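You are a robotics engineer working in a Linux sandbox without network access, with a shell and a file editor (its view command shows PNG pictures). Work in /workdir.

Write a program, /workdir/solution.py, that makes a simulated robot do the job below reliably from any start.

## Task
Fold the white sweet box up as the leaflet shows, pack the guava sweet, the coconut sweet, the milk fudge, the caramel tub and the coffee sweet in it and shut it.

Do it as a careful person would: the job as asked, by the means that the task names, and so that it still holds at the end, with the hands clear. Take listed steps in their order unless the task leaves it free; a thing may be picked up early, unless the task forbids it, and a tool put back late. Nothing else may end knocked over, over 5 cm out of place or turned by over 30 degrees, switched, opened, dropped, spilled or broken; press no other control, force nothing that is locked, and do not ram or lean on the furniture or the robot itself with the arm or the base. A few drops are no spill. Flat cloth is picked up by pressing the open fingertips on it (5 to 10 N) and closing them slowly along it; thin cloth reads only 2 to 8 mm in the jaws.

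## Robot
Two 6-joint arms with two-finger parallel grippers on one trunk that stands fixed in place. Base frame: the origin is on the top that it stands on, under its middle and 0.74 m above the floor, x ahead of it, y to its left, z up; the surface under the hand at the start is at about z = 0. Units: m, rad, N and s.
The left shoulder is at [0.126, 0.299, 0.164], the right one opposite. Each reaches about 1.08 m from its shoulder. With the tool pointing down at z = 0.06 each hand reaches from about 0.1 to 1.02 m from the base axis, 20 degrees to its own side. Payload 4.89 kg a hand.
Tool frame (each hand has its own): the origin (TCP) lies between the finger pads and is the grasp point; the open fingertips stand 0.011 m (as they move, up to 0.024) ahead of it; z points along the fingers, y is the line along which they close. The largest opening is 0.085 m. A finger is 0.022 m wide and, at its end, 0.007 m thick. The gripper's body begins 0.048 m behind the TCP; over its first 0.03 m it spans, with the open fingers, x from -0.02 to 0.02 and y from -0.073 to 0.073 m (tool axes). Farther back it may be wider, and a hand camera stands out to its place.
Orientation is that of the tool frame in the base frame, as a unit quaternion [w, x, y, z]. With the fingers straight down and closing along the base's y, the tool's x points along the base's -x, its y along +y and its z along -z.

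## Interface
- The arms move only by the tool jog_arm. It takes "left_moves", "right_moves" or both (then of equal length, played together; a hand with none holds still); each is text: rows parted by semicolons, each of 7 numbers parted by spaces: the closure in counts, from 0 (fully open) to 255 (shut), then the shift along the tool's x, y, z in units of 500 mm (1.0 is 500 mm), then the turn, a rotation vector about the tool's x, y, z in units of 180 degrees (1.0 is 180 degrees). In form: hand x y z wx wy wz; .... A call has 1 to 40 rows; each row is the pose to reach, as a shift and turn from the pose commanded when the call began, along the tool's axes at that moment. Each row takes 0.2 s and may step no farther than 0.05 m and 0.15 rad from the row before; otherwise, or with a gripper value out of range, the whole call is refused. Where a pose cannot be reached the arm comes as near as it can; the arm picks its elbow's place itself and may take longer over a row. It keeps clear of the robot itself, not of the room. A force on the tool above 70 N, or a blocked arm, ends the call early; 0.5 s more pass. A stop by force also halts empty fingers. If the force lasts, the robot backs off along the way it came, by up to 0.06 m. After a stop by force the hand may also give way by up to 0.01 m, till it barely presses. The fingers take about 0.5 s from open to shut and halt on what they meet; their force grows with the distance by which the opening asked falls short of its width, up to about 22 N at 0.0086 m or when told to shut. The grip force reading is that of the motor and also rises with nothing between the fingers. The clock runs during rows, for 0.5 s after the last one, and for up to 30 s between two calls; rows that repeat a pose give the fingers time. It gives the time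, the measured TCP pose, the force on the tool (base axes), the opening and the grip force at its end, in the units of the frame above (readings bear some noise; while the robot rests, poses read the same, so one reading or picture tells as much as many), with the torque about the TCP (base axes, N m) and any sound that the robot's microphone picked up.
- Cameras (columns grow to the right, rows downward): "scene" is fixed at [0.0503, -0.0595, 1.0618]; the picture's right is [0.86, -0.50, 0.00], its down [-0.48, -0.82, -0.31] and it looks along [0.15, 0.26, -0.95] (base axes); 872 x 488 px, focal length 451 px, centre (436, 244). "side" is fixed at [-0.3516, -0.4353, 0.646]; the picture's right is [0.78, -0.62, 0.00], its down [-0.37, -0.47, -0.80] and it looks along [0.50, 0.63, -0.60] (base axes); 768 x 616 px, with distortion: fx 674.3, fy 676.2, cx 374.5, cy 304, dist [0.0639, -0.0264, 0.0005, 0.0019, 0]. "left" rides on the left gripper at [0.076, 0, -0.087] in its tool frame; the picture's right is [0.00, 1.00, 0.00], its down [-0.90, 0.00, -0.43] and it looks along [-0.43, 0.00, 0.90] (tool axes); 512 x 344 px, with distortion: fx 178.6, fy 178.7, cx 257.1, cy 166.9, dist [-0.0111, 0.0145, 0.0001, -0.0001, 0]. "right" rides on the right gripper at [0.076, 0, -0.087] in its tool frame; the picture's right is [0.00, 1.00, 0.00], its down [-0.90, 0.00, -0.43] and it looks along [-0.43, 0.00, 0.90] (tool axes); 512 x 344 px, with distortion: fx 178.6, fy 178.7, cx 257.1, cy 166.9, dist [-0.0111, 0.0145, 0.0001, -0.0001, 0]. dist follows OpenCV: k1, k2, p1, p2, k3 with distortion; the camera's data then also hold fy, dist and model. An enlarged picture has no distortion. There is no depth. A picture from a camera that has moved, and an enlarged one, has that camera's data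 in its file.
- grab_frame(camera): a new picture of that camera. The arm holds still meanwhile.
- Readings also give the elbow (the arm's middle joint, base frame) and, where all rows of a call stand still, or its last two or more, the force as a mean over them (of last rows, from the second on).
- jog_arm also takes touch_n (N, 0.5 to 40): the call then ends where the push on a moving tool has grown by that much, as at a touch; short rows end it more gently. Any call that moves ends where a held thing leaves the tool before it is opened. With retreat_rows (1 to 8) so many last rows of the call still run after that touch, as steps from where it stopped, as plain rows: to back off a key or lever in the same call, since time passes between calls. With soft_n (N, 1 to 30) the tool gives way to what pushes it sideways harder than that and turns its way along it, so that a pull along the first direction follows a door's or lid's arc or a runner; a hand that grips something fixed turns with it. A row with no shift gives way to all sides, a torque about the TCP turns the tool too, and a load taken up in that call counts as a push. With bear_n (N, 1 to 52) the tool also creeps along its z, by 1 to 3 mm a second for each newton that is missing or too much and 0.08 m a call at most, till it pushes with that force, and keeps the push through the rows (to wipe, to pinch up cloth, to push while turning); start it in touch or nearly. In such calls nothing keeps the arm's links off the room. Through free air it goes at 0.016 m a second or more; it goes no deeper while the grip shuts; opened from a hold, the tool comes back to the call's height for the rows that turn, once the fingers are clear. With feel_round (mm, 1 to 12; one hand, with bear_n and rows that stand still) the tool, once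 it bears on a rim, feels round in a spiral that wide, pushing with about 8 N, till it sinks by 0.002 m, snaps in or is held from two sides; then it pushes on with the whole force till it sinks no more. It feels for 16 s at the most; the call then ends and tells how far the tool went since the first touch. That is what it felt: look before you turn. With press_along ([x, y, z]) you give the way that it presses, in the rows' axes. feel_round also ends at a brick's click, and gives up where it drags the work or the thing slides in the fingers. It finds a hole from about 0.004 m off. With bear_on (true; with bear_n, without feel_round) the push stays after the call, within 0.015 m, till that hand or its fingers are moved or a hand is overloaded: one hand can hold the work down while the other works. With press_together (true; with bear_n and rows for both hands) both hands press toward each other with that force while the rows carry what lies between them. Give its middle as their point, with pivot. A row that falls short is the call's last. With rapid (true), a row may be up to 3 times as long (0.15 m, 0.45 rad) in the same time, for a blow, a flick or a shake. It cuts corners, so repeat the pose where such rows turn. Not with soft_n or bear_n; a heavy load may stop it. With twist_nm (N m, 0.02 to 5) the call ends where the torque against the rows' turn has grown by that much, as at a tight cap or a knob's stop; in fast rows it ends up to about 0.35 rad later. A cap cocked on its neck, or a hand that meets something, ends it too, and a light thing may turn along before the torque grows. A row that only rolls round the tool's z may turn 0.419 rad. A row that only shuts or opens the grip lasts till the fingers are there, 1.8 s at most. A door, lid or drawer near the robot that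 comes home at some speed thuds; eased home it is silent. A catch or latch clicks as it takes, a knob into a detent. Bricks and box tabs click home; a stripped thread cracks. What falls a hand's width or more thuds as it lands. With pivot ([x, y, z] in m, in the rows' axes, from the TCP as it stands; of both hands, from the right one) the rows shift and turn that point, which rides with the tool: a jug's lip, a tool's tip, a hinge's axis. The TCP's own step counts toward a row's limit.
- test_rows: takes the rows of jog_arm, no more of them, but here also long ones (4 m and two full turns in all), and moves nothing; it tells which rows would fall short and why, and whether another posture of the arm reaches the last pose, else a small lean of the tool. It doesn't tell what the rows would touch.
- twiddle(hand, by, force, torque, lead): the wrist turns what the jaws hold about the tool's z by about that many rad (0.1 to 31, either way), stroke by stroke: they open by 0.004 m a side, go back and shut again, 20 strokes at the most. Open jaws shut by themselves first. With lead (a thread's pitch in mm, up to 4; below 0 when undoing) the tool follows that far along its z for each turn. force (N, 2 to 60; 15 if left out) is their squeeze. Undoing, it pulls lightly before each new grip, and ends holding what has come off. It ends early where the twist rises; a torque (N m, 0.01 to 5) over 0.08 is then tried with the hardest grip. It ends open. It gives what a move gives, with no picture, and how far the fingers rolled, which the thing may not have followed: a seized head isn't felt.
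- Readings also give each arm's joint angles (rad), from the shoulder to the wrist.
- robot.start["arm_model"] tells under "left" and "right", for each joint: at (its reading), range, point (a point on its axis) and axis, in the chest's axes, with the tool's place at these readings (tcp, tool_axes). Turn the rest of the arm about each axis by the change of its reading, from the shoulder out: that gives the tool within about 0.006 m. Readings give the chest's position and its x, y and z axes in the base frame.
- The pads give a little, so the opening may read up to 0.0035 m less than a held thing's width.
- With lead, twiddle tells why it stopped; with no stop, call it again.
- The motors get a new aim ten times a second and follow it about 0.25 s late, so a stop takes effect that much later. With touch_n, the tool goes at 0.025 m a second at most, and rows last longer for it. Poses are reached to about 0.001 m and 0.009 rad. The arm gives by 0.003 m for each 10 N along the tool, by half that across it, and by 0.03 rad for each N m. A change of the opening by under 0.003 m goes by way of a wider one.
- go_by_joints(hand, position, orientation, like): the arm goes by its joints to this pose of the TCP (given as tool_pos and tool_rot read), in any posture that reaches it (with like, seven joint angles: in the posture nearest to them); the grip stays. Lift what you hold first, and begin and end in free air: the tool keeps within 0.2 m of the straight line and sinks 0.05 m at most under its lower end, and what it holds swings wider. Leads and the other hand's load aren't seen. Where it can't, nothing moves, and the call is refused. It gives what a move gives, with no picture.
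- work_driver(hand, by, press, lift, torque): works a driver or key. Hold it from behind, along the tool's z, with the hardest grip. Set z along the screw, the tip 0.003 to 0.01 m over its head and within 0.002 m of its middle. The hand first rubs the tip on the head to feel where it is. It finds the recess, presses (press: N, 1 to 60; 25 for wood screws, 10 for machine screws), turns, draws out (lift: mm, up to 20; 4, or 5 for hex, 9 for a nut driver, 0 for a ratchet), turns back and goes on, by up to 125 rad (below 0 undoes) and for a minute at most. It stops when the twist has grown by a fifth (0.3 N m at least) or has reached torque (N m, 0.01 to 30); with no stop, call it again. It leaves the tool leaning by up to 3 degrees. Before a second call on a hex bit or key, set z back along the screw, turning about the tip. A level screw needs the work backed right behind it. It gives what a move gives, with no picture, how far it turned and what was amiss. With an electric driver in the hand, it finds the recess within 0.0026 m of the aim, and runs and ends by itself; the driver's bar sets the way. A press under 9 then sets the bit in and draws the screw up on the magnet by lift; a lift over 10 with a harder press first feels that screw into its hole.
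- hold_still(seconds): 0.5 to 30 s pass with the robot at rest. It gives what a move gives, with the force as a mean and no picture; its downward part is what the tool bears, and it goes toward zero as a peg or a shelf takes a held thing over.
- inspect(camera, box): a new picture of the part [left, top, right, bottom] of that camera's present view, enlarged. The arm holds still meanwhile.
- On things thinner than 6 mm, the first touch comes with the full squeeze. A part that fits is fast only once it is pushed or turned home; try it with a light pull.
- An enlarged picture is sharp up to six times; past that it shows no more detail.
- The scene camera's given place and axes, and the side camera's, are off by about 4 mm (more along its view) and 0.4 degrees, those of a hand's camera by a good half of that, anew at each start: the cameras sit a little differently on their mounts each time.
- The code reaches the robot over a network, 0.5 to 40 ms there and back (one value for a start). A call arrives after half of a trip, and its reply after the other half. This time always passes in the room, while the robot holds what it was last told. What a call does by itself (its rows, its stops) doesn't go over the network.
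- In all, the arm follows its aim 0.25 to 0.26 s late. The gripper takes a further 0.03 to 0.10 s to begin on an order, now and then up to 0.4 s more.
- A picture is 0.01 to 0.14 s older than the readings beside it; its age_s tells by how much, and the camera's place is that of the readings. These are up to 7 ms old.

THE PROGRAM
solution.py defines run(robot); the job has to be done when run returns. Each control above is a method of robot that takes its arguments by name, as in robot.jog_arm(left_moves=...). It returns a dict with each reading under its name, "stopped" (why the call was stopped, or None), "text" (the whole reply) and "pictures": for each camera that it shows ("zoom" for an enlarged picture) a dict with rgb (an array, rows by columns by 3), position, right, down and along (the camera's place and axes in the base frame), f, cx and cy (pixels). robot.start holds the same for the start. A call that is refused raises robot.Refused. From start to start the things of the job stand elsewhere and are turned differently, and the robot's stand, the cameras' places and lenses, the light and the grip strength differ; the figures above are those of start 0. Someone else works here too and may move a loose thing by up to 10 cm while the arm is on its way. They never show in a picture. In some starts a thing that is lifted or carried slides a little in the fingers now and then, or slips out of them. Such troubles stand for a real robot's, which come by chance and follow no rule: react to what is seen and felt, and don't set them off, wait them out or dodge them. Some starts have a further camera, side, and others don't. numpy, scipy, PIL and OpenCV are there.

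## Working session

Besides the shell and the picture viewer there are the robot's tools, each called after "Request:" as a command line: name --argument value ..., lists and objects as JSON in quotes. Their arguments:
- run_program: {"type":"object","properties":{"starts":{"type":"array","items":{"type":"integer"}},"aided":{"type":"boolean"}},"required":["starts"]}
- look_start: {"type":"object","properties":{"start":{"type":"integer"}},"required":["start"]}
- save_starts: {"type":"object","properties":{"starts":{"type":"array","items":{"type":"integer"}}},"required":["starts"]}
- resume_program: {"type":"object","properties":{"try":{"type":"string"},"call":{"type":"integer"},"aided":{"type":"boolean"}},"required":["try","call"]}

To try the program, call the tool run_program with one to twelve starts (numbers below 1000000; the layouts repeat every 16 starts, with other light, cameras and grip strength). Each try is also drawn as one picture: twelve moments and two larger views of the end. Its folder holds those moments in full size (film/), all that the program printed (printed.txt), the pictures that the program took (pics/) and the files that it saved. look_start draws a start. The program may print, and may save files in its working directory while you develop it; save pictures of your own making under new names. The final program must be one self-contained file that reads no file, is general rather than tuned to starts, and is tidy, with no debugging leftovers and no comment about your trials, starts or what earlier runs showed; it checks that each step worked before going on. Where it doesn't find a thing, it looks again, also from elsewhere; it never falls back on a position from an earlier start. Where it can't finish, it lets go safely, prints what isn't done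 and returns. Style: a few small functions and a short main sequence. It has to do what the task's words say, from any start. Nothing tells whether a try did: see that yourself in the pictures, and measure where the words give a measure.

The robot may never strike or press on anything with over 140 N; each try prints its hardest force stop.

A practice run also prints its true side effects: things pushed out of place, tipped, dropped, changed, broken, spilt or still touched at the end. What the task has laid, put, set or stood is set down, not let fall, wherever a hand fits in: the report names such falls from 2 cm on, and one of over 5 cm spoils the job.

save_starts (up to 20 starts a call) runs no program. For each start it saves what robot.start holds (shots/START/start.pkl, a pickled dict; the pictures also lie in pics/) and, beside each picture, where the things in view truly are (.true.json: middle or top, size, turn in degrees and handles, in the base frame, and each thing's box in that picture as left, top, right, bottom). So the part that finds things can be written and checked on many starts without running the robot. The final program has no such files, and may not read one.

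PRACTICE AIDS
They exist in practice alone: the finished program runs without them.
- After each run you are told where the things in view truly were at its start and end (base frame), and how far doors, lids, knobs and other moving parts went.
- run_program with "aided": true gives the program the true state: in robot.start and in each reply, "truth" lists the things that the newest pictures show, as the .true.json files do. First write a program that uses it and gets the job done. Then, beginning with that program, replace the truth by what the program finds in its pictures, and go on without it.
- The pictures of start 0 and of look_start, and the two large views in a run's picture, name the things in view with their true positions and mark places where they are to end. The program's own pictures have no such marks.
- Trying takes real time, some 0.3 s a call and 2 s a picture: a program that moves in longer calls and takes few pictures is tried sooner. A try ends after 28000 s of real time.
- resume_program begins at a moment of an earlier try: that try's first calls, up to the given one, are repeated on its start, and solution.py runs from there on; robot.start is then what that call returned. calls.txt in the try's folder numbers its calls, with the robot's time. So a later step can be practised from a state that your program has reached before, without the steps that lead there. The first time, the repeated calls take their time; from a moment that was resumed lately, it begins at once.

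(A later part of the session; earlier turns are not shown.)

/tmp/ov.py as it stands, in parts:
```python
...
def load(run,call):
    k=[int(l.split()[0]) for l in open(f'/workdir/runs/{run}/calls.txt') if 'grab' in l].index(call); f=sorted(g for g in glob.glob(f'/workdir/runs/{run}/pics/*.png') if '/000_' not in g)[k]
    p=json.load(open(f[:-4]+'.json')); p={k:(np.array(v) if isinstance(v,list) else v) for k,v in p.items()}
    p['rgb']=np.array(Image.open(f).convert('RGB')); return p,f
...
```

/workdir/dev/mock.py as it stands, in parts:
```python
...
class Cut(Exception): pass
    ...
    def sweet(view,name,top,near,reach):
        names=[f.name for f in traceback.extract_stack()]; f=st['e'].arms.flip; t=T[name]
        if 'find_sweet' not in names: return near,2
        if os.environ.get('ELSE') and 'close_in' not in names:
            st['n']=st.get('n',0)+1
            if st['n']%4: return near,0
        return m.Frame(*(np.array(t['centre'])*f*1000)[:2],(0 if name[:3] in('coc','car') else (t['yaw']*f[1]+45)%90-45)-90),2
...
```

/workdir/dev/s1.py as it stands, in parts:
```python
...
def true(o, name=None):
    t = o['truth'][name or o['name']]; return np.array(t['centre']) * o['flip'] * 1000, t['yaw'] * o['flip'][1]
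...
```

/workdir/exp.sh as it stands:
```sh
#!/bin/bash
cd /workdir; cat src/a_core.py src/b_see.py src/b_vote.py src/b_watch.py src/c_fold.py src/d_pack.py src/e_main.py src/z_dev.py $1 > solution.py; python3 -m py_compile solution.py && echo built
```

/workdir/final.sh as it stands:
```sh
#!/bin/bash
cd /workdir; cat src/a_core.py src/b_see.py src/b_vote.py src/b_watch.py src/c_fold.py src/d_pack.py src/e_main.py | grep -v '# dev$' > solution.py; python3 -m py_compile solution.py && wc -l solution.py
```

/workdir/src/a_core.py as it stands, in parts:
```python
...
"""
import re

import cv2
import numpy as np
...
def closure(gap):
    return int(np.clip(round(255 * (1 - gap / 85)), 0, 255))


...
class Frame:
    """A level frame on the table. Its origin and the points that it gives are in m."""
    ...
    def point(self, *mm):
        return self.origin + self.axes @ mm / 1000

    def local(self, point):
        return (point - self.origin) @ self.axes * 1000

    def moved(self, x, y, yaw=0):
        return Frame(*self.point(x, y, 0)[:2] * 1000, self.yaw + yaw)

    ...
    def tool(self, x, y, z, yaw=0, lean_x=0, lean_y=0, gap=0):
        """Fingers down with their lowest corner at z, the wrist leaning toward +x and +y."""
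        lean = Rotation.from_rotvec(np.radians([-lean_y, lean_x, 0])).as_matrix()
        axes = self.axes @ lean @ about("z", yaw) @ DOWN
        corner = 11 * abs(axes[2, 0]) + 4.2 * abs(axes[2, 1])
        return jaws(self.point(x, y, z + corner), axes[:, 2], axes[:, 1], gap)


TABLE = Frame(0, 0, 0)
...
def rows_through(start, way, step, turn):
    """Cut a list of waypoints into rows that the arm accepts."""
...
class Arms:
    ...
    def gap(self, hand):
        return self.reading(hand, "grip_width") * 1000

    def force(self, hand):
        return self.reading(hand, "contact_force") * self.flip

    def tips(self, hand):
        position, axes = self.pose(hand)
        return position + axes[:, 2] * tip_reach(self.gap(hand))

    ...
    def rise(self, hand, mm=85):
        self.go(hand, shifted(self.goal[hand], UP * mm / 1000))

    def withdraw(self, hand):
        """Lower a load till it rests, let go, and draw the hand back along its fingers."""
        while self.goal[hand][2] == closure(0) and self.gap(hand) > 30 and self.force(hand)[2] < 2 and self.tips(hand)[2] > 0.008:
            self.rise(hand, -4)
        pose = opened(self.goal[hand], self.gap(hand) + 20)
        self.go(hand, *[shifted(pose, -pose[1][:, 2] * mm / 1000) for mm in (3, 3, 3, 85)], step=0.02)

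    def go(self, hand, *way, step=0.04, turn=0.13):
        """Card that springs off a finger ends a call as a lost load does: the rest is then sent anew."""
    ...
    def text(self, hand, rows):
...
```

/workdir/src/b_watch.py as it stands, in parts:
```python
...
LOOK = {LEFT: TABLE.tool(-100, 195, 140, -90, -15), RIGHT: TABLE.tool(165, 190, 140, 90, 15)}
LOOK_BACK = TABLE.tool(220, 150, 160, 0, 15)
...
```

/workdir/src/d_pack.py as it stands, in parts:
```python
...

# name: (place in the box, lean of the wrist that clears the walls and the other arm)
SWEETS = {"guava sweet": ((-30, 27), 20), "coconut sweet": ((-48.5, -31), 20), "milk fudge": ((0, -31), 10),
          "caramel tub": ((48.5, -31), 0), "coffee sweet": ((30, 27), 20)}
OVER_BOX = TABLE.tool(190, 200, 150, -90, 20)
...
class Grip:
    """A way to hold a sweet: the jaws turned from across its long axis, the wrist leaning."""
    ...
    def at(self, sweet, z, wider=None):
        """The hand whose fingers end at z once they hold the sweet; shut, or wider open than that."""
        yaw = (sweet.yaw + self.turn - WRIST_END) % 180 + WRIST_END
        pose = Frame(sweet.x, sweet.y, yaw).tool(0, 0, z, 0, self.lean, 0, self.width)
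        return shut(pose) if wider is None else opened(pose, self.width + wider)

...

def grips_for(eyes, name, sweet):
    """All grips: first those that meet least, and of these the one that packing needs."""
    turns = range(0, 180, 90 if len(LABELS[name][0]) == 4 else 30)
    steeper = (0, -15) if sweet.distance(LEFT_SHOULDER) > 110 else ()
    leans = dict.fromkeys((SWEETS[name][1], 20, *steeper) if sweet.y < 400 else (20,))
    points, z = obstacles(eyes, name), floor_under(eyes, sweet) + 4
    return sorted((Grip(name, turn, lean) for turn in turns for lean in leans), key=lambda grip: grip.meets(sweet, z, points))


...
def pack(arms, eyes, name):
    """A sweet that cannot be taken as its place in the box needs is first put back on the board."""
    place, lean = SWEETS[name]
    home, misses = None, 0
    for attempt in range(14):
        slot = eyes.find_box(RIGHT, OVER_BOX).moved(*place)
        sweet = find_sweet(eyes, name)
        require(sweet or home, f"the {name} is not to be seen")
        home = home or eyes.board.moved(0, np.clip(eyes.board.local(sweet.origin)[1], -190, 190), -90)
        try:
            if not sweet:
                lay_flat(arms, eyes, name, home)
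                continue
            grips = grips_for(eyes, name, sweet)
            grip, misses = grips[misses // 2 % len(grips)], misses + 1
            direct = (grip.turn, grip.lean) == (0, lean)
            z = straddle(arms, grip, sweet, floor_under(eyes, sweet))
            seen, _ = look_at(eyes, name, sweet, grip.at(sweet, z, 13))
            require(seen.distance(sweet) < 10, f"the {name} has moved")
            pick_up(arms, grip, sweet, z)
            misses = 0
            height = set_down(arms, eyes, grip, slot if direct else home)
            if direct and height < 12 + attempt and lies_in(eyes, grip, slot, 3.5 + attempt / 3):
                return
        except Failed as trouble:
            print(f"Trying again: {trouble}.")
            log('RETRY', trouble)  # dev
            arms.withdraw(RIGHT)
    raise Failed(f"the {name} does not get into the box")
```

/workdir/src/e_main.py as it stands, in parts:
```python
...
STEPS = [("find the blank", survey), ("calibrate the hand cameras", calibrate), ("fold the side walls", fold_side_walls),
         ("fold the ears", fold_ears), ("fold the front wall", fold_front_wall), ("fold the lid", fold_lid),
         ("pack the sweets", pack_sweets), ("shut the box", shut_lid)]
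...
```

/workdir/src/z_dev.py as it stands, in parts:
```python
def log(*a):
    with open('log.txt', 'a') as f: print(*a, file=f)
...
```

Request:
resume_program --try "085_start332" --call 203

```text
start 332: the program ran to its end; ended at 432 s after 181 calls; force stops 0; side effects: none; picture: runs/089_start332/film.png
truly, at the start (base frame, m): white sweet box middle [0.085, 0.176, 0.002], turned -179.0 degrees; guava sweet middle [0.299, 0.297, 0.018], turned -86.0 degrees; white sweet box inside top [0.085, 0.175, 0.003], turned -179.0 degrees; coconut sweet middle [0.299, 0.207, 0.018], turned -90.0 degrees; milk fudge middle [0.298, 0.117, 0.018], turned -96.0 degrees; caramel tub middle [0.298, 0.027, 0.018], turned -90.0 degrees; coffee sweet middle [0.298, -0.063, 0.018], turned -87.0 degrees; sweet box leaflet middle [0.513, 0.045, 0.133], turned -73.0 degrees; sweets board middle [0.298, 0.117, 0.005], turned -90.0 degrees; white sweet box left back ear middle [0.203, 0.07, 0.002], turned to 0.0 degrees (shut 90.0, open 0.0); yellow face cloth middle [0.356, 0.613, 0.02], its own corners [[0.258, 0.627, 0.003], [0.335, 0.555, 0.003], [0.529, 0.632, 0.003], [0.325, 0.723, 0.005]], 34% lying open; white sweet box left lid wing middle [0.195, -0.037, 0.002], turned to 0.0 degrees (shut 90.0, open 0.0); white sweet box left side middle [0.202, 0.178, 0.002], turned to 0.0 degrees (shut 90.0, open 0.0); white sweet box left front ear middle [0.2, 0.288, 0.002], turned to -0.0 degrees (shut 90.0, open 0.0); white sweet box back wall middle [0.087, 0.068, 0.002], turned to -0.0 degrees (shut 90.0, open 0.0); white sweet box lid middle [0.089, -0.036, 0.002], turned to 0.0 degrees (shut 90.0, open 0.0)
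truly, at the end (base frame, m): white sweet box middle [0.028, 0.213, 0.002], turned 87.0 degrees; guava sweet middle [0.299, 0.297, 0.018], turned -86.0 degrees; white sweet box inside top [0.026, 0.213, 0.003], turned 87.0 degrees; coconut sweet middle [0.299, 0.207, 0.018], turned -90.0 degrees; milk fudge middle [0.298, 0.117, 0.018], turned -96.0 degrees; caramel tub middle [0.298, 0.027, 0.018], turned -90.0 degrees; coffee sweet middle [0.298, -0.063, 0.018], turned -87.0 degrees; white sweet box lid flap middle [-0.213, 0.225, 0.153], turned to 55.3 degrees (shut 90.0, open 0.0); white sweet box wall top middle [0.109, 0.21, 0.051], turned to 90.2 degrees (shut 90.0, open 0.0); white sweet box front wall middle [0.112, 0.209, 0.026], turned to 89.4 degrees (shut 90.0, open 0.0); white sweet box inner wall middle [0.105, 0.21, 0.026], turned to 89.0 degrees (shut 90.0, open 0.0); sweets board middle [0.298, 0.117, 0.005], turned -90.0 degrees; white sweet box left lid wing middle [-0.151, 0.139, 0.097], turned to 102.2 degrees (shut 90.0, open 0.0); white sweet box left side middle [0.023, 0.122, 0.026], turned to 90.2 degrees (shut 90.0, open 0.0); white sweet box lid middle [-0.157, 0.222, 0.081], turned to 8.2 degrees (shut 90.0, open 0.0); white sweet box right side middle [0.032, 0.305, 0.026], turned to 90.4 degrees (shut 90.0, open 0.0)
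truly, parts that move: white sweet box left back ear turns from 90 (shut) to 0 (open) degrees: 0 at the start, 0 to 91.2 on the way, 91.2 at the end; white sweet box left lid wing turns from 90 (shut) to 0 (open) degrees: 0 at the start, 0 to 102.2 on the way, 102.2 at the end; white sweet box left side turns from 90 (shut) to 0 (open) degrees: 0 at the start, 0 to 90.2 on the way, 90.2 at the end; white sweet box left front ear turns from 90 (shut) to 0 (open) degrees: -0 at the start, -0 to -0 on the way, -0 at the end; white sweet box back wall turns from 90 (shut) to 0 (open) degrees: -0 at the start, -0 to 33.1 on the way, 33.1 at the end; white sweet box lid turns from 90 (shut) to 0 (open) degrees: 0 at the start, 0 to 8.2 on the way, 8.2 at the end; white sweet box wall top turns from 90 (shut) to 0 (open) degrees: 90.2 at the start, 90.2 to 90.2 on the way, 90.2 at the end; white sweet box inner wall turns from 90 (shut) to 0 (open) degrees: 89 at the start, 89 to 89 on the way, 89 at the end
The box is folded, packed and shut.
```

```bash
cd /workdir; cat runs/089_start332/log.txt | cut -c1-520
```

```text
restored /workdir/runs/088_start332/states.txt 6
[417.5] STEP 6
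TEXT every row is in reach
guava sweet 0 -6,0:0 0,0:0 6,0:0 12,0:0 20,0:0 30,0:0 6,-8:0 6,-16:0 6,8:0
guava sweet 10 -6,0:0 0,0:0 6,0:0 12,0:0 20,0:0 30,0:0 6,-8:0 6,-16:0 6,8:0
guava sweet 15 -6,0:0 0,0:0 6,0:0 12,0:0 20,0:0 30,0:0 6,-8:0 6,-16:0 6,8:0
guava sweet 20 -6,0:0 0,0:0 6,0:0 12,0:0 20,0:0 30,0:0 6,-8:0 6,-16:0 6,8:0
TEXT right hand would fall short: row 5 (row 5: the arm would meet the other arm; short by 0.051 m and 0.0 rad; no clear posture reaches the last pose from here; it does with the tool turned by [0.192, 0.192, 0.0] rad about the base axes)
TEXT right hand would fall short: row 5 (row 5: the arm would meet the other arm; short by 0.027 m and 0.0 rad; another posture of the arm reaches the last pose)
coconut sweet 0 -6,0:1 0,0:2 6,0:0 12,0:0 20,0:0 30,0:0 6,-8:0 6,-16:0 6,8:0
coconut sweet 10 -6,0:0 0,0:0 6,0:0 12,0:0 20,0:0 30,0:0 6,-8:0 6,-16:0 6,8:0
TEXT right hand would fall short: row 4 (row 4: the arm would meet the robot's body; short by 0.003 m and 0.0 rad; no clear posture reaches the last pose from here; it does with the tool turned by [0.0, 0.244, 0.07] rad about the base axes)
coconut sweet 15 -6,0:0 0,0:0 6,0:0 12,0:0 20,0:0 30,0:3 6,-8:0 6,-16:0 6,8:0
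coconut sweet 20 -6,0:0 0,0:0 6,0:3 12,0:3 20,0:3 30,0:3 6,-8:3 6,-16:3 6,8:0
milk fudge 0 -6,0:0 0,0:0 6,0:0 12,0:0 20,0:0 30,0:0 6,-8:0 6,-16:0 6,8:0
milk fudge 10 -6,0:0 0,0:0 6,0:0 12,0:3 20,0:3 30,0:3 6,-8:3 6,-16:3 6,8:0
TEXT right hand would fall short: row 4, 5 (row 4: the arm would meet the robot's body; short by 0.006 m and 0.017 rad; no clear posture reaches the last pose from here; it does with the tool turned by [0.0, 0.244, 0.07] rad about the base axes)
milk fudge 15 -6,0:3 0,0:3 6,0:3 12,0:3 20,0:3 30,0:3 6,-8:3 6,-16:4 6,8:0
milk fudge 20 -6,0:3 0,0:3 6,0:3 12,0:3 20,0:3 30,0:3 6,-8:3 6,-16:4 6,8:0
caramel tub 0 -6,0:0 0,0:0 6,0:0 12,0:0 20,0:0 30,0:0 6,-8:3 6,-16:3 6,8:0
caramel tub 10 -6,0:3 0,0:0 6,0:0 12,0:0 20,0:0 30,0:0 6,-8:3 6,-16:3 6,8:0
caramel tub 15 -6,0:3 0,0:0 6,0:0 12,0:0 20,0:0 30,0:0 6,-8:3 6,-16:3 6,8:0
caramel tub 20 -6,0:0 0,0:0 6,0:0 12,0:0 20,0:0 30,0:0 6,-8:0 6,-16:3 6,8:0
coffee sweet 0 -6,0:0 0,0:0 6,0:0 12,0:0 20,0:0 30,0:0 6,-8:0 6,-16:0 6,8:0
coffee sweet 10 -6,0:0 0,0:0 6,0:0 12,0:0 20,0:0 30,0:0 6,-8:0 6,-16:0 6,8:0
coffee sweet 15 -6,0:0 0,0:0 6,0:0 12,0:0 20,0:0 30,0:0 6,-8:0 6,-16:0 6,8:0
coffee sweet 20 -6,0:0 0,0:0 6,0:0 12,0:0 20,0:0 30,0:0 6,-8:0 6,-16:0 6,8:0
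```

```bash
cd /workdir; cat > /tmp/x12.py <<'E'

def probe(arms, eyes):
    arms.go(RIGHT, LOOK[RIGHT], LOOK_BACK, OVER_BOX)
    def test(grip, place):
        rows = rows_through(arms.aim[RIGHT], [grip.at(place, z) for z in (75, 60, 33, 20, 6.5)], 0.06, 0.3)
        t = arms.robot.test_rows(right_moves=arms.text(RIGHT, rows))['text']
        return '.' if 'every row' in t else 'B' if 'body' in t else 'A' if 'other arm' in t else 'J' if 'joint' in t else '?'
    for lean, ys in ((-10, (130, 140, 150, 190)), (0, (130, 140, 150, 185, 200, 230, 240)), (5, (185, 200, 240, 250, 260)), (10, (185, 200, 230, 240, 250, 260)), (15, (230, 240, 250, 260))):
        for y in ys:
            log('lean', lean, 'y', y, ''.join(test(Grip('coconut sweet', 0, lean), Frame(x, y, -90)) for x in range(26, 67, 5)))
    arms.go(RIGHT, TABLE.tool(270, 300, 120, -90, 20))
    for lean in (-15, 0, 10, 20):
        for x in (200, 240, 320):
            log('board lean', lean, 'x', x, ''.join(test(Grip('coconut sweet', 0, lean), Frame(x, y, -90)) for y in range(320, 581, 30)))
STEPS[6:] = [('probe', probe)]
E
./exp.sh /tmp/x12.py
```

```text
built
```

Request:
resume_program --try "085_start332" --call 203

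```text
start 332: the program ran to its end; ended at 439 s after 344 calls; force stops 0; side effects: none; picture: runs/090_start332/film.png
truly, at the start (base frame, m): white sweet box middle [0.085, 0.176, 0.002], turned -179.0 degrees; guava sweet middle [0.299, 0.297, 0.018], turned -86.0 degrees; white sweet box inside top [0.085, 0.175, 0.003], turned -179.0 degrees; coconut sweet middle [0.299, 0.207, 0.018], turned -90.0 degrees; milk fudge middle [0.298, 0.117, 0.018], turned -96.0 degrees; caramel tub middle [0.298, 0.027, 0.018], turned -90.0 degrees; coffee sweet middle [0.298, -0.063, 0.018], turned -87.0 degrees; sweet box leaflet middle [0.513, 0.045, 0.133], turned -73.0 degrees; sweets board middle [0.298, 0.117, 0.005], turned -90.0 degrees; white sweet box left back ear middle [0.203, 0.07, 0.002], turned to 0.0 degrees (shut 90.0, open 0.0); yellow face cloth middle [0.356, 0.613, 0.02], its own corners [[0.258, 0.627, 0.003], [0.335, 0.555, 0.003], [0.529, 0.632, 0.003], [0.325, 0.723, 0.005]], 34% lying open; white sweet box left lid wing middle [0.195, -0.037, 0.002], turned to 0.0 degrees (shut 90.0, open 0.0); white sweet box left side middle [0.202, 0.178, 0.002], turned to 0.0 degrees (shut 90.0, open 0.0); white sweet box left front ear middle [0.2, 0.288, 0.002], turned to -0.0 degrees (shut 90.0, open 0.0); white sweet box back wall middle [0.087, 0.068, 0.002], turned to -0.0 degrees (shut 90.0, open 0.0); white sweet box lid middle [0.089, -0.036, 0.002], turned to 0.0 degrees (shut 90.0, open 0.0)
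truly, at the end (base frame, m): white sweet box middle [0.028, 0.213, 0.002], turned 87.0 degrees; guava sweet middle [0.299, 0.297, 0.018], turned -86.0 degrees; white sweet box inside top [0.026, 0.213, 0.003], turned 87.0 degrees; coconut sweet middle [0.299, 0.207, 0.018], turned -90.0 degrees; milk fudge middle [0.298, 0.117, 0.018], turned -96.0 degrees; caramel tub middle [0.298, 0.027, 0.018], turned -90.0 degrees; coffee sweet middle [0.298, -0.063, 0.018], turned -87.0 degrees; white sweet box lid flap middle [-0.213, 0.225, 0.153], turned to 55.3 degrees (shut 90.0, open 0.0); white sweet box wall top middle [0.109, 0.21, 0.051], turned to 90.2 degrees (shut 90.0, open 0.0); white sweet box front wall middle [0.112, 0.209, 0.026], turned to 89.4 degrees (shut 90.0, open 0.0); white sweet box inner wall middle [0.105, 0.21, 0.026], turned to 89.0 degrees (shut 90.0, open 0.0); sweets board middle [0.298, 0.117, 0.005], turned -90.0 degrees; white sweet box left lid wing middle [-0.151, 0.139, 0.097], turned to 102.2 degrees (shut 90.0, open 0.0); white sweet box lid middle [-0.157, 0.222, 0.081], turned to 8.2 degrees (shut 90.0, open 0.0); white sweet box right lid wing middle [-0.143, 0.305, 0.097], turned to 102.0 degrees (shut 90.0, open 0.0); white sweet box right side middle [0.032, 0.305, 0.026], turned to 90.4 degrees (shut 90.0, open 0.0)
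truly, parts that move: white sweet box left back ear turns from 90 (shut) to 0 (open) degrees: 0 at the start, 0 to 91.2 on the way, 91.2 at the end; white sweet box left lid wing turns from 90 (shut) to 0 (open) degrees: 0 at the start, 0 to 102.2 on the way, 102.2 at the end; white sweet box left side turns from 90 (shut) to 0 (open) degrees: 0 at the start, 0 to 90.2 on the way, 90.2 at the end; white sweet box left front ear turns from 90 (shut) to 0 (open) degrees: -0 at the start, -0 to -0 on the way, -0 at the end; white sweet box back wall turns from 90 (shut) to 0 (open) degrees: -0 at the start, -0 to 33.1 on the way, 33.1 at the end; white sweet box lid turns from 90 (shut) to 0 (open) degrees: 0 at the start, 0 to 8.2 on the way, 8.2 at the end; white sweet box wall top turns from 90 (shut) to 0 (open) degrees: 90.2 at the start, 90.2 to 90.2 on the way, 90.2 at the end; white sweet box inner wall turns from 90 (shut) to 0 (open) degrees: 89 at the start, 89 to 89 on the way, 89 at the end
The box is folded, packed and shut.
```

```bash
cd /workdir; cat runs/090_start332/log.txt | cut -c1-200; python3 - <<'E'
import glob,json
for d in sorted(glob.glob('/workdir/shots/*'),key=lambda d:int(d.split('/')[-1]))[:16]:
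    T={}
    for f in glob.glob(d+'/pics/*.true.json'):
        j=json.load(open(f)); j=j if isinstance(j,list) else j.get('things',j.get('truth',[]))
        for t in j: T[t['name']]=t
    b=T.get('sweets board'); print(d[-2:], b and (b['centre'][:2],b['yaw']), [round(T[n]['centre'][1]*1000) for n in ('guava sweet','coconut sweet','milk fudge','caramel tub','coffee sweet') if n in T])
E
```

```text
restored /workdir/runs/089_start332/states.txt 6
[417.5] STEP 6
lean -10 y 130 .........
lean -10 y 140 .........
lean -10 y 150 .........
lean -10 y 190 .........
lean 0 y 130 BBBB.....
lean 0 y 140 BBBB.....
lean 0 y 150 BBB......
lean 0 y 185 .........
lean 0 y 200 .........
lean 0 y 230 .........
lean 0 y 240 .........
lean 5 y 185 B........
lean 5 y 200 .........
lean 5 y 240 .........
lean 5 y 250 .........
lean 5 y 260 AAAAAAAAA
lean 10 y 185 BBBBB....
lean 10 y 200 BBB......
lean 10 y 230 .........
lean 10 y 240 .........
lean 10 y 250 .........
lean 10 y 260 .........
lean 15 y 230 B........
lean 15 y 240 .........
lean 15 y 250 .........
lean 15 y 260 .........
board lean -15 x 200 ..BJJJJJJ
board lean -15 x 240 ...JJJJJJ
board lean -15 x 320 ..JJJJJJJ
board lean 0 x 200 ...BBBJJJ
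board lean 0 x 240 ......JJJ
board lean 0 x 320 .....JJJJ
board lean 10 x 200 ...BAB.JJ
board lean 10 x 240 .......JJ
board lean 10 x 320 .......JJ
board lean 20 x 200 ....BB...
board lean 20 x 240 .........
board lean 20 x 320 ........J
/0 ([0.301, 0.037], 87.0) [-143, -53, 37, 127, 217]
/1 ([0.307, 0.118], -93.0) [298, 208, 118, 28, -62]
/2 ([0.254, 0.166], -88.0) [346, 256, 166, 76, -14]
/3 ([0.327, 0.123], -91.0) [303, 213, 123, 33, -57]
/4 ([0.265, 0.167], -93.0) [346, 257, 167, 77, -13]
/5 ([0.275, 0.164], -92.0) [344, 254, 164, 74, -16]
/6 ([0.252, 0.169], -90.0) [349, 259, 169, 79, -11]
/7 ([0.254, 0.172], -93.0) [352, 262, 172, 83, -7]
/8 ([0.254, 0.173], -90.0) [353, 263, 173, 83, -7]
/9 ([0.275, -0.136], -92.0) [44, -46, -136, -226, -316]
10 ([0.315, 0.17], -90.0) [350, 260, 170, 80, -10]
11 ([0.263, 0.176], -93.0) [356, 266, 176, 86, -4]
12 ([0.298, 0.117], -90.0) [297, 207, 117, 27, -63]
13 ([0.255, 0.288], 86.0) [108, 198, 288, 378, 468]
14 ([0.26, -0.136], -85.0) [44, -46, -136, -225, -315]
15 ([0.322, 0.168], -90.0) [348, 258, 168, 78, -12]
```

```bash
cd /workdir; python3 - <<'E'
def rep(f,a,b):
    s=open(f).read(); assert s.count(a)==1,(f,a); open(f,'w').write(s.replace(a,b))
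f='src/d_pack.py'
rep(f,'((-48.5, -31), 20)','((-48.5, -31), 10)')
rep(f,'((0, -31), 10)','((0, -31), 0)')
rep(f,'((48.5, -31), 0)','((48.5, -31), -5)')
rep(f,'lean of the wrist that clears the walls and the other arm','lean of the wrist at which the arm clears the robot itself')
rep(f,'''def grips_for(''','''def farthest(lean):
    """The greatest y to which the right hand reaches with that lean."""
    return 435 + 5 * lean


def grips_for(''')
rep(f,'''    leans = dict.fromkeys((SWEETS[name][1], 20, *steeper) if sweet.y < 400 else (20,))
''','''    leans = [lean for lean in dict.fromkeys((SWEETS[name][1], 20, *steeper)) if sweet.y < farthest(lean)] or [20]
''')
rep(f,'''        home = home or eyes.board.moved(0, np.clip(eyes.board.local(sweet.origin)[1], -190, 190), -90)
''','''        if not home:
            in_reach = TABLE.point(sweet.x, min(sweet.y, farthest(lean) - 10), 0)
            home = eyes.board.moved(0, np.clip(eyes.board.local(in_reach)[1], -190, 190), -90)
''')
f='src/a_core.py'
rep(f,'import re\n','import re\nfrom contextlib import suppress\n')
rep(f,'''        while self.goal[hand][2] == closure(0) and self.gap(hand) > 30 and self.force(hand)[2] < 2 and self.tips(hand)[2] > 0.008:
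            self.rise(hand, -4)
''','''        loaded = self.goal[hand][2] == closure(0)
        with suppress(Failed):
            while loaded and self.gap(hand) > 30 and self.force(hand)[2] < 2 and self.tips(hand)[2] > 0.008:
                self.rise(hand, -4)
''')
E
./exp.sh; t=$(grep "STEP 6" runs/084_start29/log.txt | tr -d '[]' | awk '{print $1}'); grep " $t s" runs/084_start29/calls.txt
```

```text
built
200 419.0 s jog_arm
```

Request:
resume_program --try "085_start332" --call 203 --aided true

```text
start 332: the program ran to its end; ended at 680 s after 214 calls; force stops 0; side effects: none; picture: runs/091_start332/film.png
truly, at the start (base frame, m): white sweet box middle [0.085, 0.176, 0.002], turned -179.0 degrees; guava sweet middle [0.299, 0.297, 0.018], turned -86.0 degrees; white sweet box inside top [0.085, 0.175, 0.003], turned -179.0 degrees; coconut sweet middle [0.299, 0.207, 0.018], turned -90.0 degrees; milk fudge middle [0.298, 0.117, 0.018], turned -96.0 degrees; caramel tub middle [0.298, 0.027, 0.018], turned -90.0 degrees; coffee sweet middle [0.298, -0.063, 0.018], turned -87.0 degrees; sweet box leaflet middle [0.513, 0.045, 0.133], turned -73.0 degrees; sweets board middle [0.298, 0.117, 0.005], turned -90.0 degrees; white sweet box left back ear middle [0.203, 0.07, 0.002], turned to 0.0 degrees (shut 90.0, open 0.0); yellow face cloth middle [0.356, 0.613, 0.02], its own corners [[0.258, 0.627, 0.003], [0.335, 0.555, 0.003], [0.529, 0.632, 0.003], [0.325, 0.723, 0.005]], 34% lying open; white sweet box left lid wing middle [0.195, -0.037, 0.002], turned to 0.0 degrees (shut 90.0, open 0.0); white sweet box left side middle [0.202, 0.178, 0.002], turned to 0.0 degrees (shut 90.0, open 0.0); white sweet box left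 front ear middle [0.2, 0.288, 0.002], turned to -0.0 degrees (shut 90.0, open 0.0); white sweet box back wall middle [0.087, 0.068, 0.002], turned to -0.0 degrees (shut 90.0, open 0.0); white sweet box lid middle [0.089, -0.036, 0.002], turned to 0.0 degrees (shut 90.0, open 0.0)
truly, at the end (base frame, m): white sweet box middle [0.081, 0.196, 0.002], turned 90.0 degrees; guava sweet middle [0.115, 0.224, 0.012], turned -92.0 degrees; white sweet box inside top [0.08, 0.196, 0.003], turned 90.0 degrees; coconut sweet middle [0.049, 0.242, 0.012], turned -90.0 degrees; milk fudge middle [0.049, 0.196, 0.012], turned -90.0 degrees; caramel tub middle [0.049, 0.145, 0.012], turned -90.0 degrees; coffee sweet middle [0.108, 0.163, 0.012], turned -90.0 degrees; white sweet box wall top middle [0.162, 0.196, 0.051], turned to 89.5 degrees (shut 90.0, open 0.0); white sweet box lid flap middle [0.154, 0.196, 0.03], turned to 87.0 degrees (shut 90.0, open 0.0); white sweet box front wall middle [0.166, 0.196, 0.026], turned to 89.4 degrees (shut 90.0, open 0.0); white sweet box inner wall middle [0.159, 0.196, 0.026], turned to 89.6 degrees (shut 90.0, open 0.0); white sweet box back wall middle [-0.004, 0.196, 0.026], turned to 87.5 degrees (shut 90.0, open 0.0); white sweet box lid middle [0.074, 0.196, 0.05], turned to 92.6 degrees (shut 90.0, open 0.0); white sweet box right back ear middle [0.001, 0.26, 0.026], turned to 89.5 degrees (shut 90.0, open 0.0); white sweet box right lid wing middle [0.078, 0.279, 0.032], turned to 101.5 degrees (shut 90.0, open 0.0); white sweet box right side middle [0.082, 0.287, 0.026], turned to 90.3 degrees (shut 90.0, open 0.0)
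truly, parts that move: white sweet box left back ear turns from 90 (shut) to 0 (open) degrees: 0 at the start, 0 to 91.2 on the way, 89.4 at the end; white sweet box left lid wing turns from 90 (shut) to 0 (open) degrees: 0 at the start, 0 to 102.2 on the way, 101.6 at the end; white sweet box left side turns from 90 (shut) to 0 (open) degrees: 0 at the start, 0 to 90.2 on the way, 90.2 at the end; white sweet box left front ear turns from 90 (shut) to 0 (open) degrees: -0 at the start, -0 to -0 on the way, -0 at the end; white sweet box back wall turns from 90 (shut) to 0 (open) degrees: -0 at the start, -0 to 90.5 on the way, 87.5 at the end; white sweet box lid turns from 90 (shut) to 0 (open) degrees: 0 at the start, 0 to 92.6 on the way, 92.6 at the end; white sweet box wall top turns from 90 (shut) to 0 (open) degrees: 90.2 at the start, 89.5 to 90.5 on the way, 89.5 at the end; white sweet box inner wall turns from 90 (shut) to 0 (open) degrees: 89 at the start, 89 to 90.1 on the way, 89.6 at the end
The box is folded, packed and shut.
```

```bash
cd /workdir; grep -E "spot|down|RETRY|!|press|hidden|shut " runs/091_start332/log.txt | grep -v -E " far | 1[0-9][0-9] \[" | sed 's/||.*//' | cut -c1-130
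```

```text
[442.7] spot guav 79 [303,268,-85] s1.78 err [-0.3,0.7] z0.018 t0
[447.4] spot guav 79 [303,268,-85] s1.80 err [-0.3,0.7] z0.018 t0
[459.5] spot guav 38 [303,268,-85] s1.87 err [-0.3,0.7] z0.018 t0
[466.2] spot guav held [102,226,-90] s1.38 err [-1.8,0.0] z0.08 t0
[474.3] down 6.5 r: p=[104,212,32] F=[-0.5,0.8,2.6] w=36.2 
[477.6] spot guav laid [104,227,-90] s1.61 err [-0.8,1.7] z0.012 t0
[485.8] spot coco 79 [297,208,-90] s1.83 err [-1.7,0.7] z0.018 t0
[496.9] spot coco 35 [297,208,-90] s1.75 err [-1.7,0.7] z0.018 t0
[502.6] spot coco held [46,246,-90] s1.47 err [-1.5,1.3] z0.079 t0
[510.5] down 6.5 r: p=[48,232,30] F=[-0.8,0.4,2.5] w=47.4 
[514.4] spot coco laid [47,243,-90] s1.73 err [-1.2,0.9] z0.012 t0
[522.5] spot milk 79 [297,117,-97] s1.66 err [-0.7,-0.0] z0.018 t0
[534.0] spot milk 34 [297,117,-97] s1.49 err [-0.7,-0.0] z0.018 t0
[540.4] spot milk held [47,196,-88] s1.36 err [-0.8,1.2] z0.078 t0
[548.3] down 6.5 r: p=[49,190,29] F=[-0.5,-0.2,2.6] w=44.0 
[551.8] spot milk laid [47,196,-90] s1.58 err [-0.8,0.2] z0.012 t0
[559.7] spot cara 79 [297,27,-90] s1.72 err [-1.0,0.3] z0.018 t0
[571.0] spot cara 34 [297,27,-90] s1.66 err [-1.3,0.0] z0.018 t0
[577.1] spot cara held [49,149,-90] s1.58 err [-1.5,1.9] z0.079 t0
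[585.0] down 6.5 r: p=[48,141,29] F=[0.0,-0.5,2.5] w=47.5 
[588.5] spot cara laid [48,145,-90] s1.71 err [-1.1,-0.1] z0.012 t0
[597.5] spot coff 79 [297,-62,-87] s1.70 err [-1.3,0.7] z0.018 t0
[609.2] spot coff 38 [297,-62,-87] s1.73 err [-1.3,0.7] z0.018 t0
[616.0] spot coff held [103,166,-92] s1.33 err [-1.6,1.5] z0.08 t0
[623.9] down 6.5 r: p=[106,151,33] F=[0.1,0.2,2.7] w=34.0 
[627.4] spot coff laid [105,164,-92] s1.58 err [-1.3,1.5] z0.012 t0
[664.9] press5 r: p=[126,195,87] F=[-0.7,0.4,-0.1] w=0.1 
[665.9] press2 r: p=[126,195,81] F=[1.1,-0.2,1.0] w=0.1 
[666.8] press0 r: p=[126,195,76] F=[-0.3,0.1,0.1] w=0.1 
hidden [0.29 0.55 0.28 0.11 0.3 ]
[679.9] see shut_lid/is_shut [80,196,-90] d0.2 q1.00 n359 err [-0.8,-0.1,0.1]
shut [86.7 93.1 88. ]
```

```bash
cd /workdir; sed -i 's/((-48.5, -31), 10)/((-49.5, -31), 10)/; s/((48.5, -31), -5)/((47.5, -31), -5)/' src/d_pack.py; ./final.sh; cp solution.py old/final_d.py; rm -rf old/src_d; cp -r src old/src_d; grep -n -E "# dev|[^.]log\(|say\(|truth|open\(" solution.py; python3 -m pyflakes solution.py 2>&1 | head
```

```text
1364 solution.py
python3.13: No module named pyflakes
```

Request:
run_program --starts '[416,417,418,419,421,423,425,426,428,429,430,431]'

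```text
start 416: the program ran to its end; ended at 680 s after 421 calls; force stops 0; side effects: none; picture: runs/092_start416/film.png
truly, at the start (base frame, m): white sweet box middle [0.09, 0.171, 0.002], turned 170.0 degrees; guava sweet middle [0.292, -0.143, 0.018], turned 91.0 degrees; white sweet box inside top [0.09, 0.169, 0.003], turned 170.0 degrees; coconut sweet middle [0.297, -0.053, 0.018], turned 87.0 degrees; milk fudge middle [0.301, 0.037, 0.018], turned 81.0 degrees; caramel tub middle [0.306, 0.127, 0.018], turned 87.0 degrees; coffee sweet middle [0.311, 0.217, 0.018], turned 90.0 degrees; sweet box leaflet middle [0.523, 0.116, 0.133], turned -101.0 degrees; yellow face cloth middle [0.356, 0.613, 0.02], its own corners [[0.258, 0.627, 0.003], [0.335, 0.555, 0.003], [0.529, 0.632, 0.003], [0.325, 0.723, 0.005]], 34% lying open; sweets board middle [0.301, 0.037, 0.005], turned 87.0 degrees; white sweet box left back ear middle [0.186, 0.045, 0.002], turned to 0.0 degrees (shut 90.0, open 0.0); white sweet box left side middle [0.204, 0.152, 0.002], turned to 0.0 degrees (shut 90.0, open 0.0); white sweet box left lid wing middle [0.158, -0.059, 0.002], turned to 0.0 degrees (shut 90.0, open 0.0)
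truly, at the end (base frame, m): white sweet box middle [0.085, 0.198, 0.002], turned 90.0 degrees; guava sweet middle [0.115, 0.229, 0.012], turned 90.0 degrees; white sweet box inside top [0.083, 0.198, 0.003], turned 90.0 degrees; coconut sweet middle [0.053, 0.246, 0.012], turned 87.0 degrees; milk fudge middle [0.053, 0.199, 0.012], turned 90.0 degrees; caramel tub middle [0.049, 0.151, 0.012], turned 88.0 degrees; coffee sweet middle [0.111, 0.168, 0.012], turned 90.0 degrees; white sweet box wall top middle [0.166, 0.199, 0.051], turned to 87.9 degrees (shut 90.0, open 0.0); white sweet box lid flap middle [0.158, 0.199, 0.03], turned to 87.1 degrees (shut 90.0, open 0.0); white sweet box front wall middle [0.169, 0.199, 0.026], turned to 89.4 degrees (shut 90.0, open 0.0); white sweet box inner wall middle [0.162, 0.199, 0.027], turned to 91.3 degrees (shut 90.0, open 0.0); white sweet box back wall middle [0.0, 0.198, 0.026], turned to 87.5 degrees (shut 90.0, open 0.0); white sweet box left front ear middle [0.166, 0.136, 0.026], turned to 89.6 degrees (shut 90.0, open 0.0); white sweet box right front ear middle [0.165, 0.261, 0.026], turned to 89.6 degrees (shut 90.0, open 0.0); white sweet box lid middle [0.078, 0.198, 0.05], turned to 92.6 degrees (shut 90.0, open 0.0); white sweet box left back ear middle [0.004, 0.134, 0.026], turned to 89.4 degrees (shut 90.0, open 0.0)
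truly, parts that move: white sweet box left back ear turns from 90 (shut) to 0 (open) degrees: 0 at the start, -78.9 to 172 on the way, 89.4 at the end; white sweet box left side turns from 90 (shut) to 0 (open) degrees: 0 at the start, 0 to 161.2 on the way, 90.2 at the end; white sweet box left lid wing turns from 90 (shut) to 0 (open) degrees: 0 at the start, 0 to 172 on the way, 101.7 at the end; white sweet box lid flap turns from 90 (shut) to 0 (open) degrees: 0 at the start, -38.4 to 106.1 on the way, 87.1 at the end; white sweet box lid turns from 90 (shut) to 0 (open) degrees: 0 at the start, -1.5 to 92.6 on the way, 92.6 at the end; white sweet box left front ear turns from 90 (shut) to 0 (open) degrees: -0 at the start, -78.9 to 172 on the way, 89.6 at the end; white sweet box front wall turns from 90 (shut) to 0 (open) degrees: -0 at the start, -0 to 90.6 on the way, 89.4 at the end; white sweet box wall top turns from 90 (shut) to 0 (open) degrees: -0 at the start, -0 to 97.6 on the way, 87.9 at the end
The box is folded, packed and shut.

start 417: the program ran to its end; ended at 697 s after 431 calls; force stops 0; side effects: none; picture: runs/092_start417/film.png
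truly, at the start (base frame, m): white sweet box middle [0.097, 0.189, 0.002], turned 177.0 degrees; guava sweet middle [0.315, 0.298, 0.018], turned -89.0 degrees; white sweet box inside top [0.097, 0.188, 0.003], turned 177.0 degrees; coconut sweet middle [0.311, 0.208, 0.018], turned -93.0 degrees; milk fudge middle [0.307, 0.118, 0.018], turned -99.0 degrees; caramel tub middle [0.302, 0.028, 0.018], turned -93.0 degrees; coffee sweet middle [0.298, -0.062, 0.018], turned -90.0 degrees; sweet box leaflet middle [0.509, 0.083, 0.133], turned -88.0 degrees; yellow face cloth middle [0.356, 0.613, 0.02], its own corners [[0.258, 0.627, 0.003], [0.335, 0.556, 0.003], [0.529, 0.632, 0.003], [0.325, 0.723, 0.005]], 34% lying open; sweets board middle [0.307, 0.118, 0.005], turned -93.0 degrees; white sweet box left back ear middle [0.208, 0.076, 0.002], turned to 0.0 degrees (shut 90.0, open 0.0); white sweet box left side middle [0.213, 0.184, 0.002], turned to 0.0 degrees (shut 90.0, open 0.0); white sweet box left lid wing middle [0.193, -0.031, 0.002], turned to 0.0 degrees (shut 90.0, open 0.0); white sweet box left front ear middle [0.218, 0.294, 0.002], turned to -0.0 degrees (shut 90.0, open 0.0); white sweet box back wall middle [0.092, 0.081, 0.002], turned to -0.0 degrees (shut 90.0, open 0.0); white sweet box lid middle [0.087, -0.023, 0.002], turned to 0.0 degrees (shut 90.0, open 0.0)
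truly, at the end (base frame, m): white sweet box middle [0.083, 0.195, 0.002], turned 91.0 degrees; guava sweet middle [0.111, 0.225, 0.012], turned -90.0 degrees; white sweet box inside top [0.081, 0.195, 0.003], turned 91.0 degrees; coconut sweet middle [0.05, 0.244, 0.012], turned -92.0 degrees; milk fudge middle [0.05, 0.197, 0.012], turned -89.0 degrees; caramel tub middle [0.046, 0.148, 0.012], turned -91.0 degrees; coffee sweet middle [0.11, 0.164, 0.012], turned -89.0 degrees; white sweet box wall top middle [0.164, 0.196, 0.051], turned to 86.8 degrees (shut 90.0, open 0.0); white sweet box lid flap middle [0.156, 0.196, 0.029], turned to 86.8 degrees (shut 90.0, open 0.0); white sweet box front wall middle [0.167, 0.197, 0.026], turned to 89.4 degrees (shut 90.0, open 0.0); white sweet box inner wall middle [0.16, 0.196, 0.027], turned to 92.3 degrees (shut 90.0, open 0.0); white sweet box back wall middle [-0.002, 0.194, 0.026], turned to 87.5 degrees (shut 90.0, open 0.0); white sweet box right front ear middle [0.163, 0.259, 0.026], turned to 89.6 degrees (shut 90.0, open 0.0); white sweet box left front ear middle [0.165, 0.134, 0.026], turned to 89.6 degrees (shut 90.0, open 0.0); white sweet box lid middle [0.076, 0.195, 0.05], turned to 92.9 degrees (shut 90.0, open 0.0); white sweet box right back ear middle [0.001, 0.258, 0.026], turned to 89.4 degrees (shut 90.0, open 0.0)
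truly, parts that move: white sweet box left back ear turns from 90 (shut) to 0 (open) degrees: 0 at the start, -78.9 to 172 on the way, 89.4 at the end; white sweet box left side turns from 90 (shut) to 0 (open) degrees: 0 at the start, 0 to 161.3 on the way, 90.1 at the end; white sweet box left lid wing turns from 90 (shut) to 0 (open) degrees: 0 at the start, 0 to 172 on the way, 101.7 at the end; white sweet box left front ear turns from 90 (shut) to 0 (open) degrees: -0 at the start, -78.8 to 172 on the way, 89.6 at the end; white sweet box back wall turns from 90 (shut) to 0 (open) degrees: -0 at the start, -1.3 to 90.6 on the way, 87.5 at the end; white sweet box lid turns from 90 (shut) to 0 (open) degrees: 0 at the start, -1.5 to 92.9 on the way, 92.9 at the end; white sweet box lid flap turns from 90 (shut) to 0 (open) degrees: 0 at the start, -38.1 to 102.1 on the way, 86.8 at the end; white sweet box front wall turns from 90 (shut) to 0 (open) degrees: -0 at the start, -0.1 to 90.6 on the way, 89.4 at the end
The box is folded, packed and shut.

start 418: the program ran to its end; ended at 666 s after 409 calls; force stops 0; side effects: none; picture: runs/092_start418/film.png
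truly, at the start (base frame, m): white sweet box middle [0.011, 0.196, 0.002], turned 162.0 degrees; guava sweet middle [0.248, 0.346, 0.018], turned -84.0 degrees; white sweet box inside top [0.011, 0.194, 0.003], turned 162.0 degrees; coconut sweet middle [0.251, 0.256, 0.018], turned -88.0 degrees; milk fudge middle [0.254, 0.166, 0.018], turned -94.0 degrees; caramel tub middle [0.257, 0.076, 0.018], turned -88.0 degrees; coffee sweet middle [0.259, -0.014, 0.018], turned -85.0 degrees; sweet box leaflet middle [0.437, 0.12, 0.133], turned -93.0 degrees; yellow face cloth middle [0.306, 0.663, 0.02], its own corners [[0.208, 0.677, 0.003], [0.285, 0.605, 0.003], [0.479, 0.682, 0.003], [0.275, 0.773, 0.005]], 34% lying open; sweets board middle [0.254, 0.166, 0.005], turned -88.0 degrees; white sweet box left side middle [0.122, 0.159, 0.002], turned to 0.0 degrees (shut 90.0, open 0.0); white sweet box left back ear middle [0.088, 0.057, 0.002], turned to 0.0 degrees (shut 90.0, open 0.0)
truly, at the end (base frame, m): white sweet box middle [0.081, 0.196, 0.002], turned 90.0 degrees; guava sweet middle [0.111, 0.226, 0.012], turned -94.0 degrees; white sweet box inside top [0.079, 0.196, 0.003], turned 90.0 degrees; coconut sweet middle [0.048, 0.247, 0.012], turned -88.0 degrees; milk fudge middle [0.048, 0.197, 0.012], turned -90.0 degrees; caramel tub middle [0.048, 0.149, 0.012], turned -88.0 degrees; coffee sweet middle [0.108, 0.169, 0.012], turned -90.0 degrees; white sweet box wall top middle [0.162, 0.197, 0.051], turned to 91.1 degrees (shut 90.0, open 0.0); white sweet box lid flap middle [0.154, 0.197, 0.032], turned to 87.5 degrees (shut 90.0, open 0.0); white sweet box front wall middle [0.165, 0.197, 0.026], turned to 89.4 degrees (shut 90.0,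 open 0.0); white sweet box inner wall middle [0.158, 0.197, 0.026], turned to 88.1 degrees (shut 90.0, open 0.0); white sweet box right front ear middle [0.162, 0.259, 0.026], turned to 89.6 degrees (shut 90.0, open 0.0); white sweet box back wall middle [-0.004, 0.196, 0.026], turned to 87.4 degrees (shut 90.0, open 0.0); white sweet box left front ear middle [0.162, 0.134, 0.026], turned to 89.6 degrees (shut 90.0, open 0.0); white sweet box lid middle [0.074, 0.196, 0.051], turned to 92.1 degrees (shut 90.0, open 0.0); white sweet box right back ear middle [0.0, 0.26, 0.026], turned to 89.4 degrees (shut 90.0, open 0.0)
truly, parts that move: white sweet box left side turns from 90 (shut) to 0 (open) degrees: 0 at the start, 0 to 161.2 on the way, 90.2 at the end; white sweet box left back ear turns from 90 (shut) to 0 (open) degrees: 0 at the start, -78.9 to 172 on the way, 89.4 at the end; white sweet box left lid wing turns from 90 (shut) to 0 (open) degrees: 0 at the start, 0 to 172 on the way, 101.7 at the end; white sweet box left front ear turns from 90 (shut) to 0 (open) degrees: -0 at the start, -78.9 to 172 on the way, 89.6 at the end; white sweet box front wall turns from 90 (shut) to 0 (open) degrees: -0 at the start, -0 to 90.6 on the way, 89.4 at the end; white sweet box wall top turns from 90 (shut) to 0 (open) degrees: -0 at the start, -0 to 98 on the way, 91.1 at the end; white sweet box inner wall turns from 90 (shut) to 0 (open) degrees: -0 at the start, -0 to 109.4 on the way, 88.1 at the end; white sweet box back wall turns from 90 (shut) to 0 (open) degrees: -0 at the start, -0.7 to 90.5 on the way, 87.4 at the end
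The box is folded, packed and shut.

start 419: the program ran to its end; ended at 670 s after 416 calls; force stops 0; side effects: none; picture: runs/092_start419/film.png
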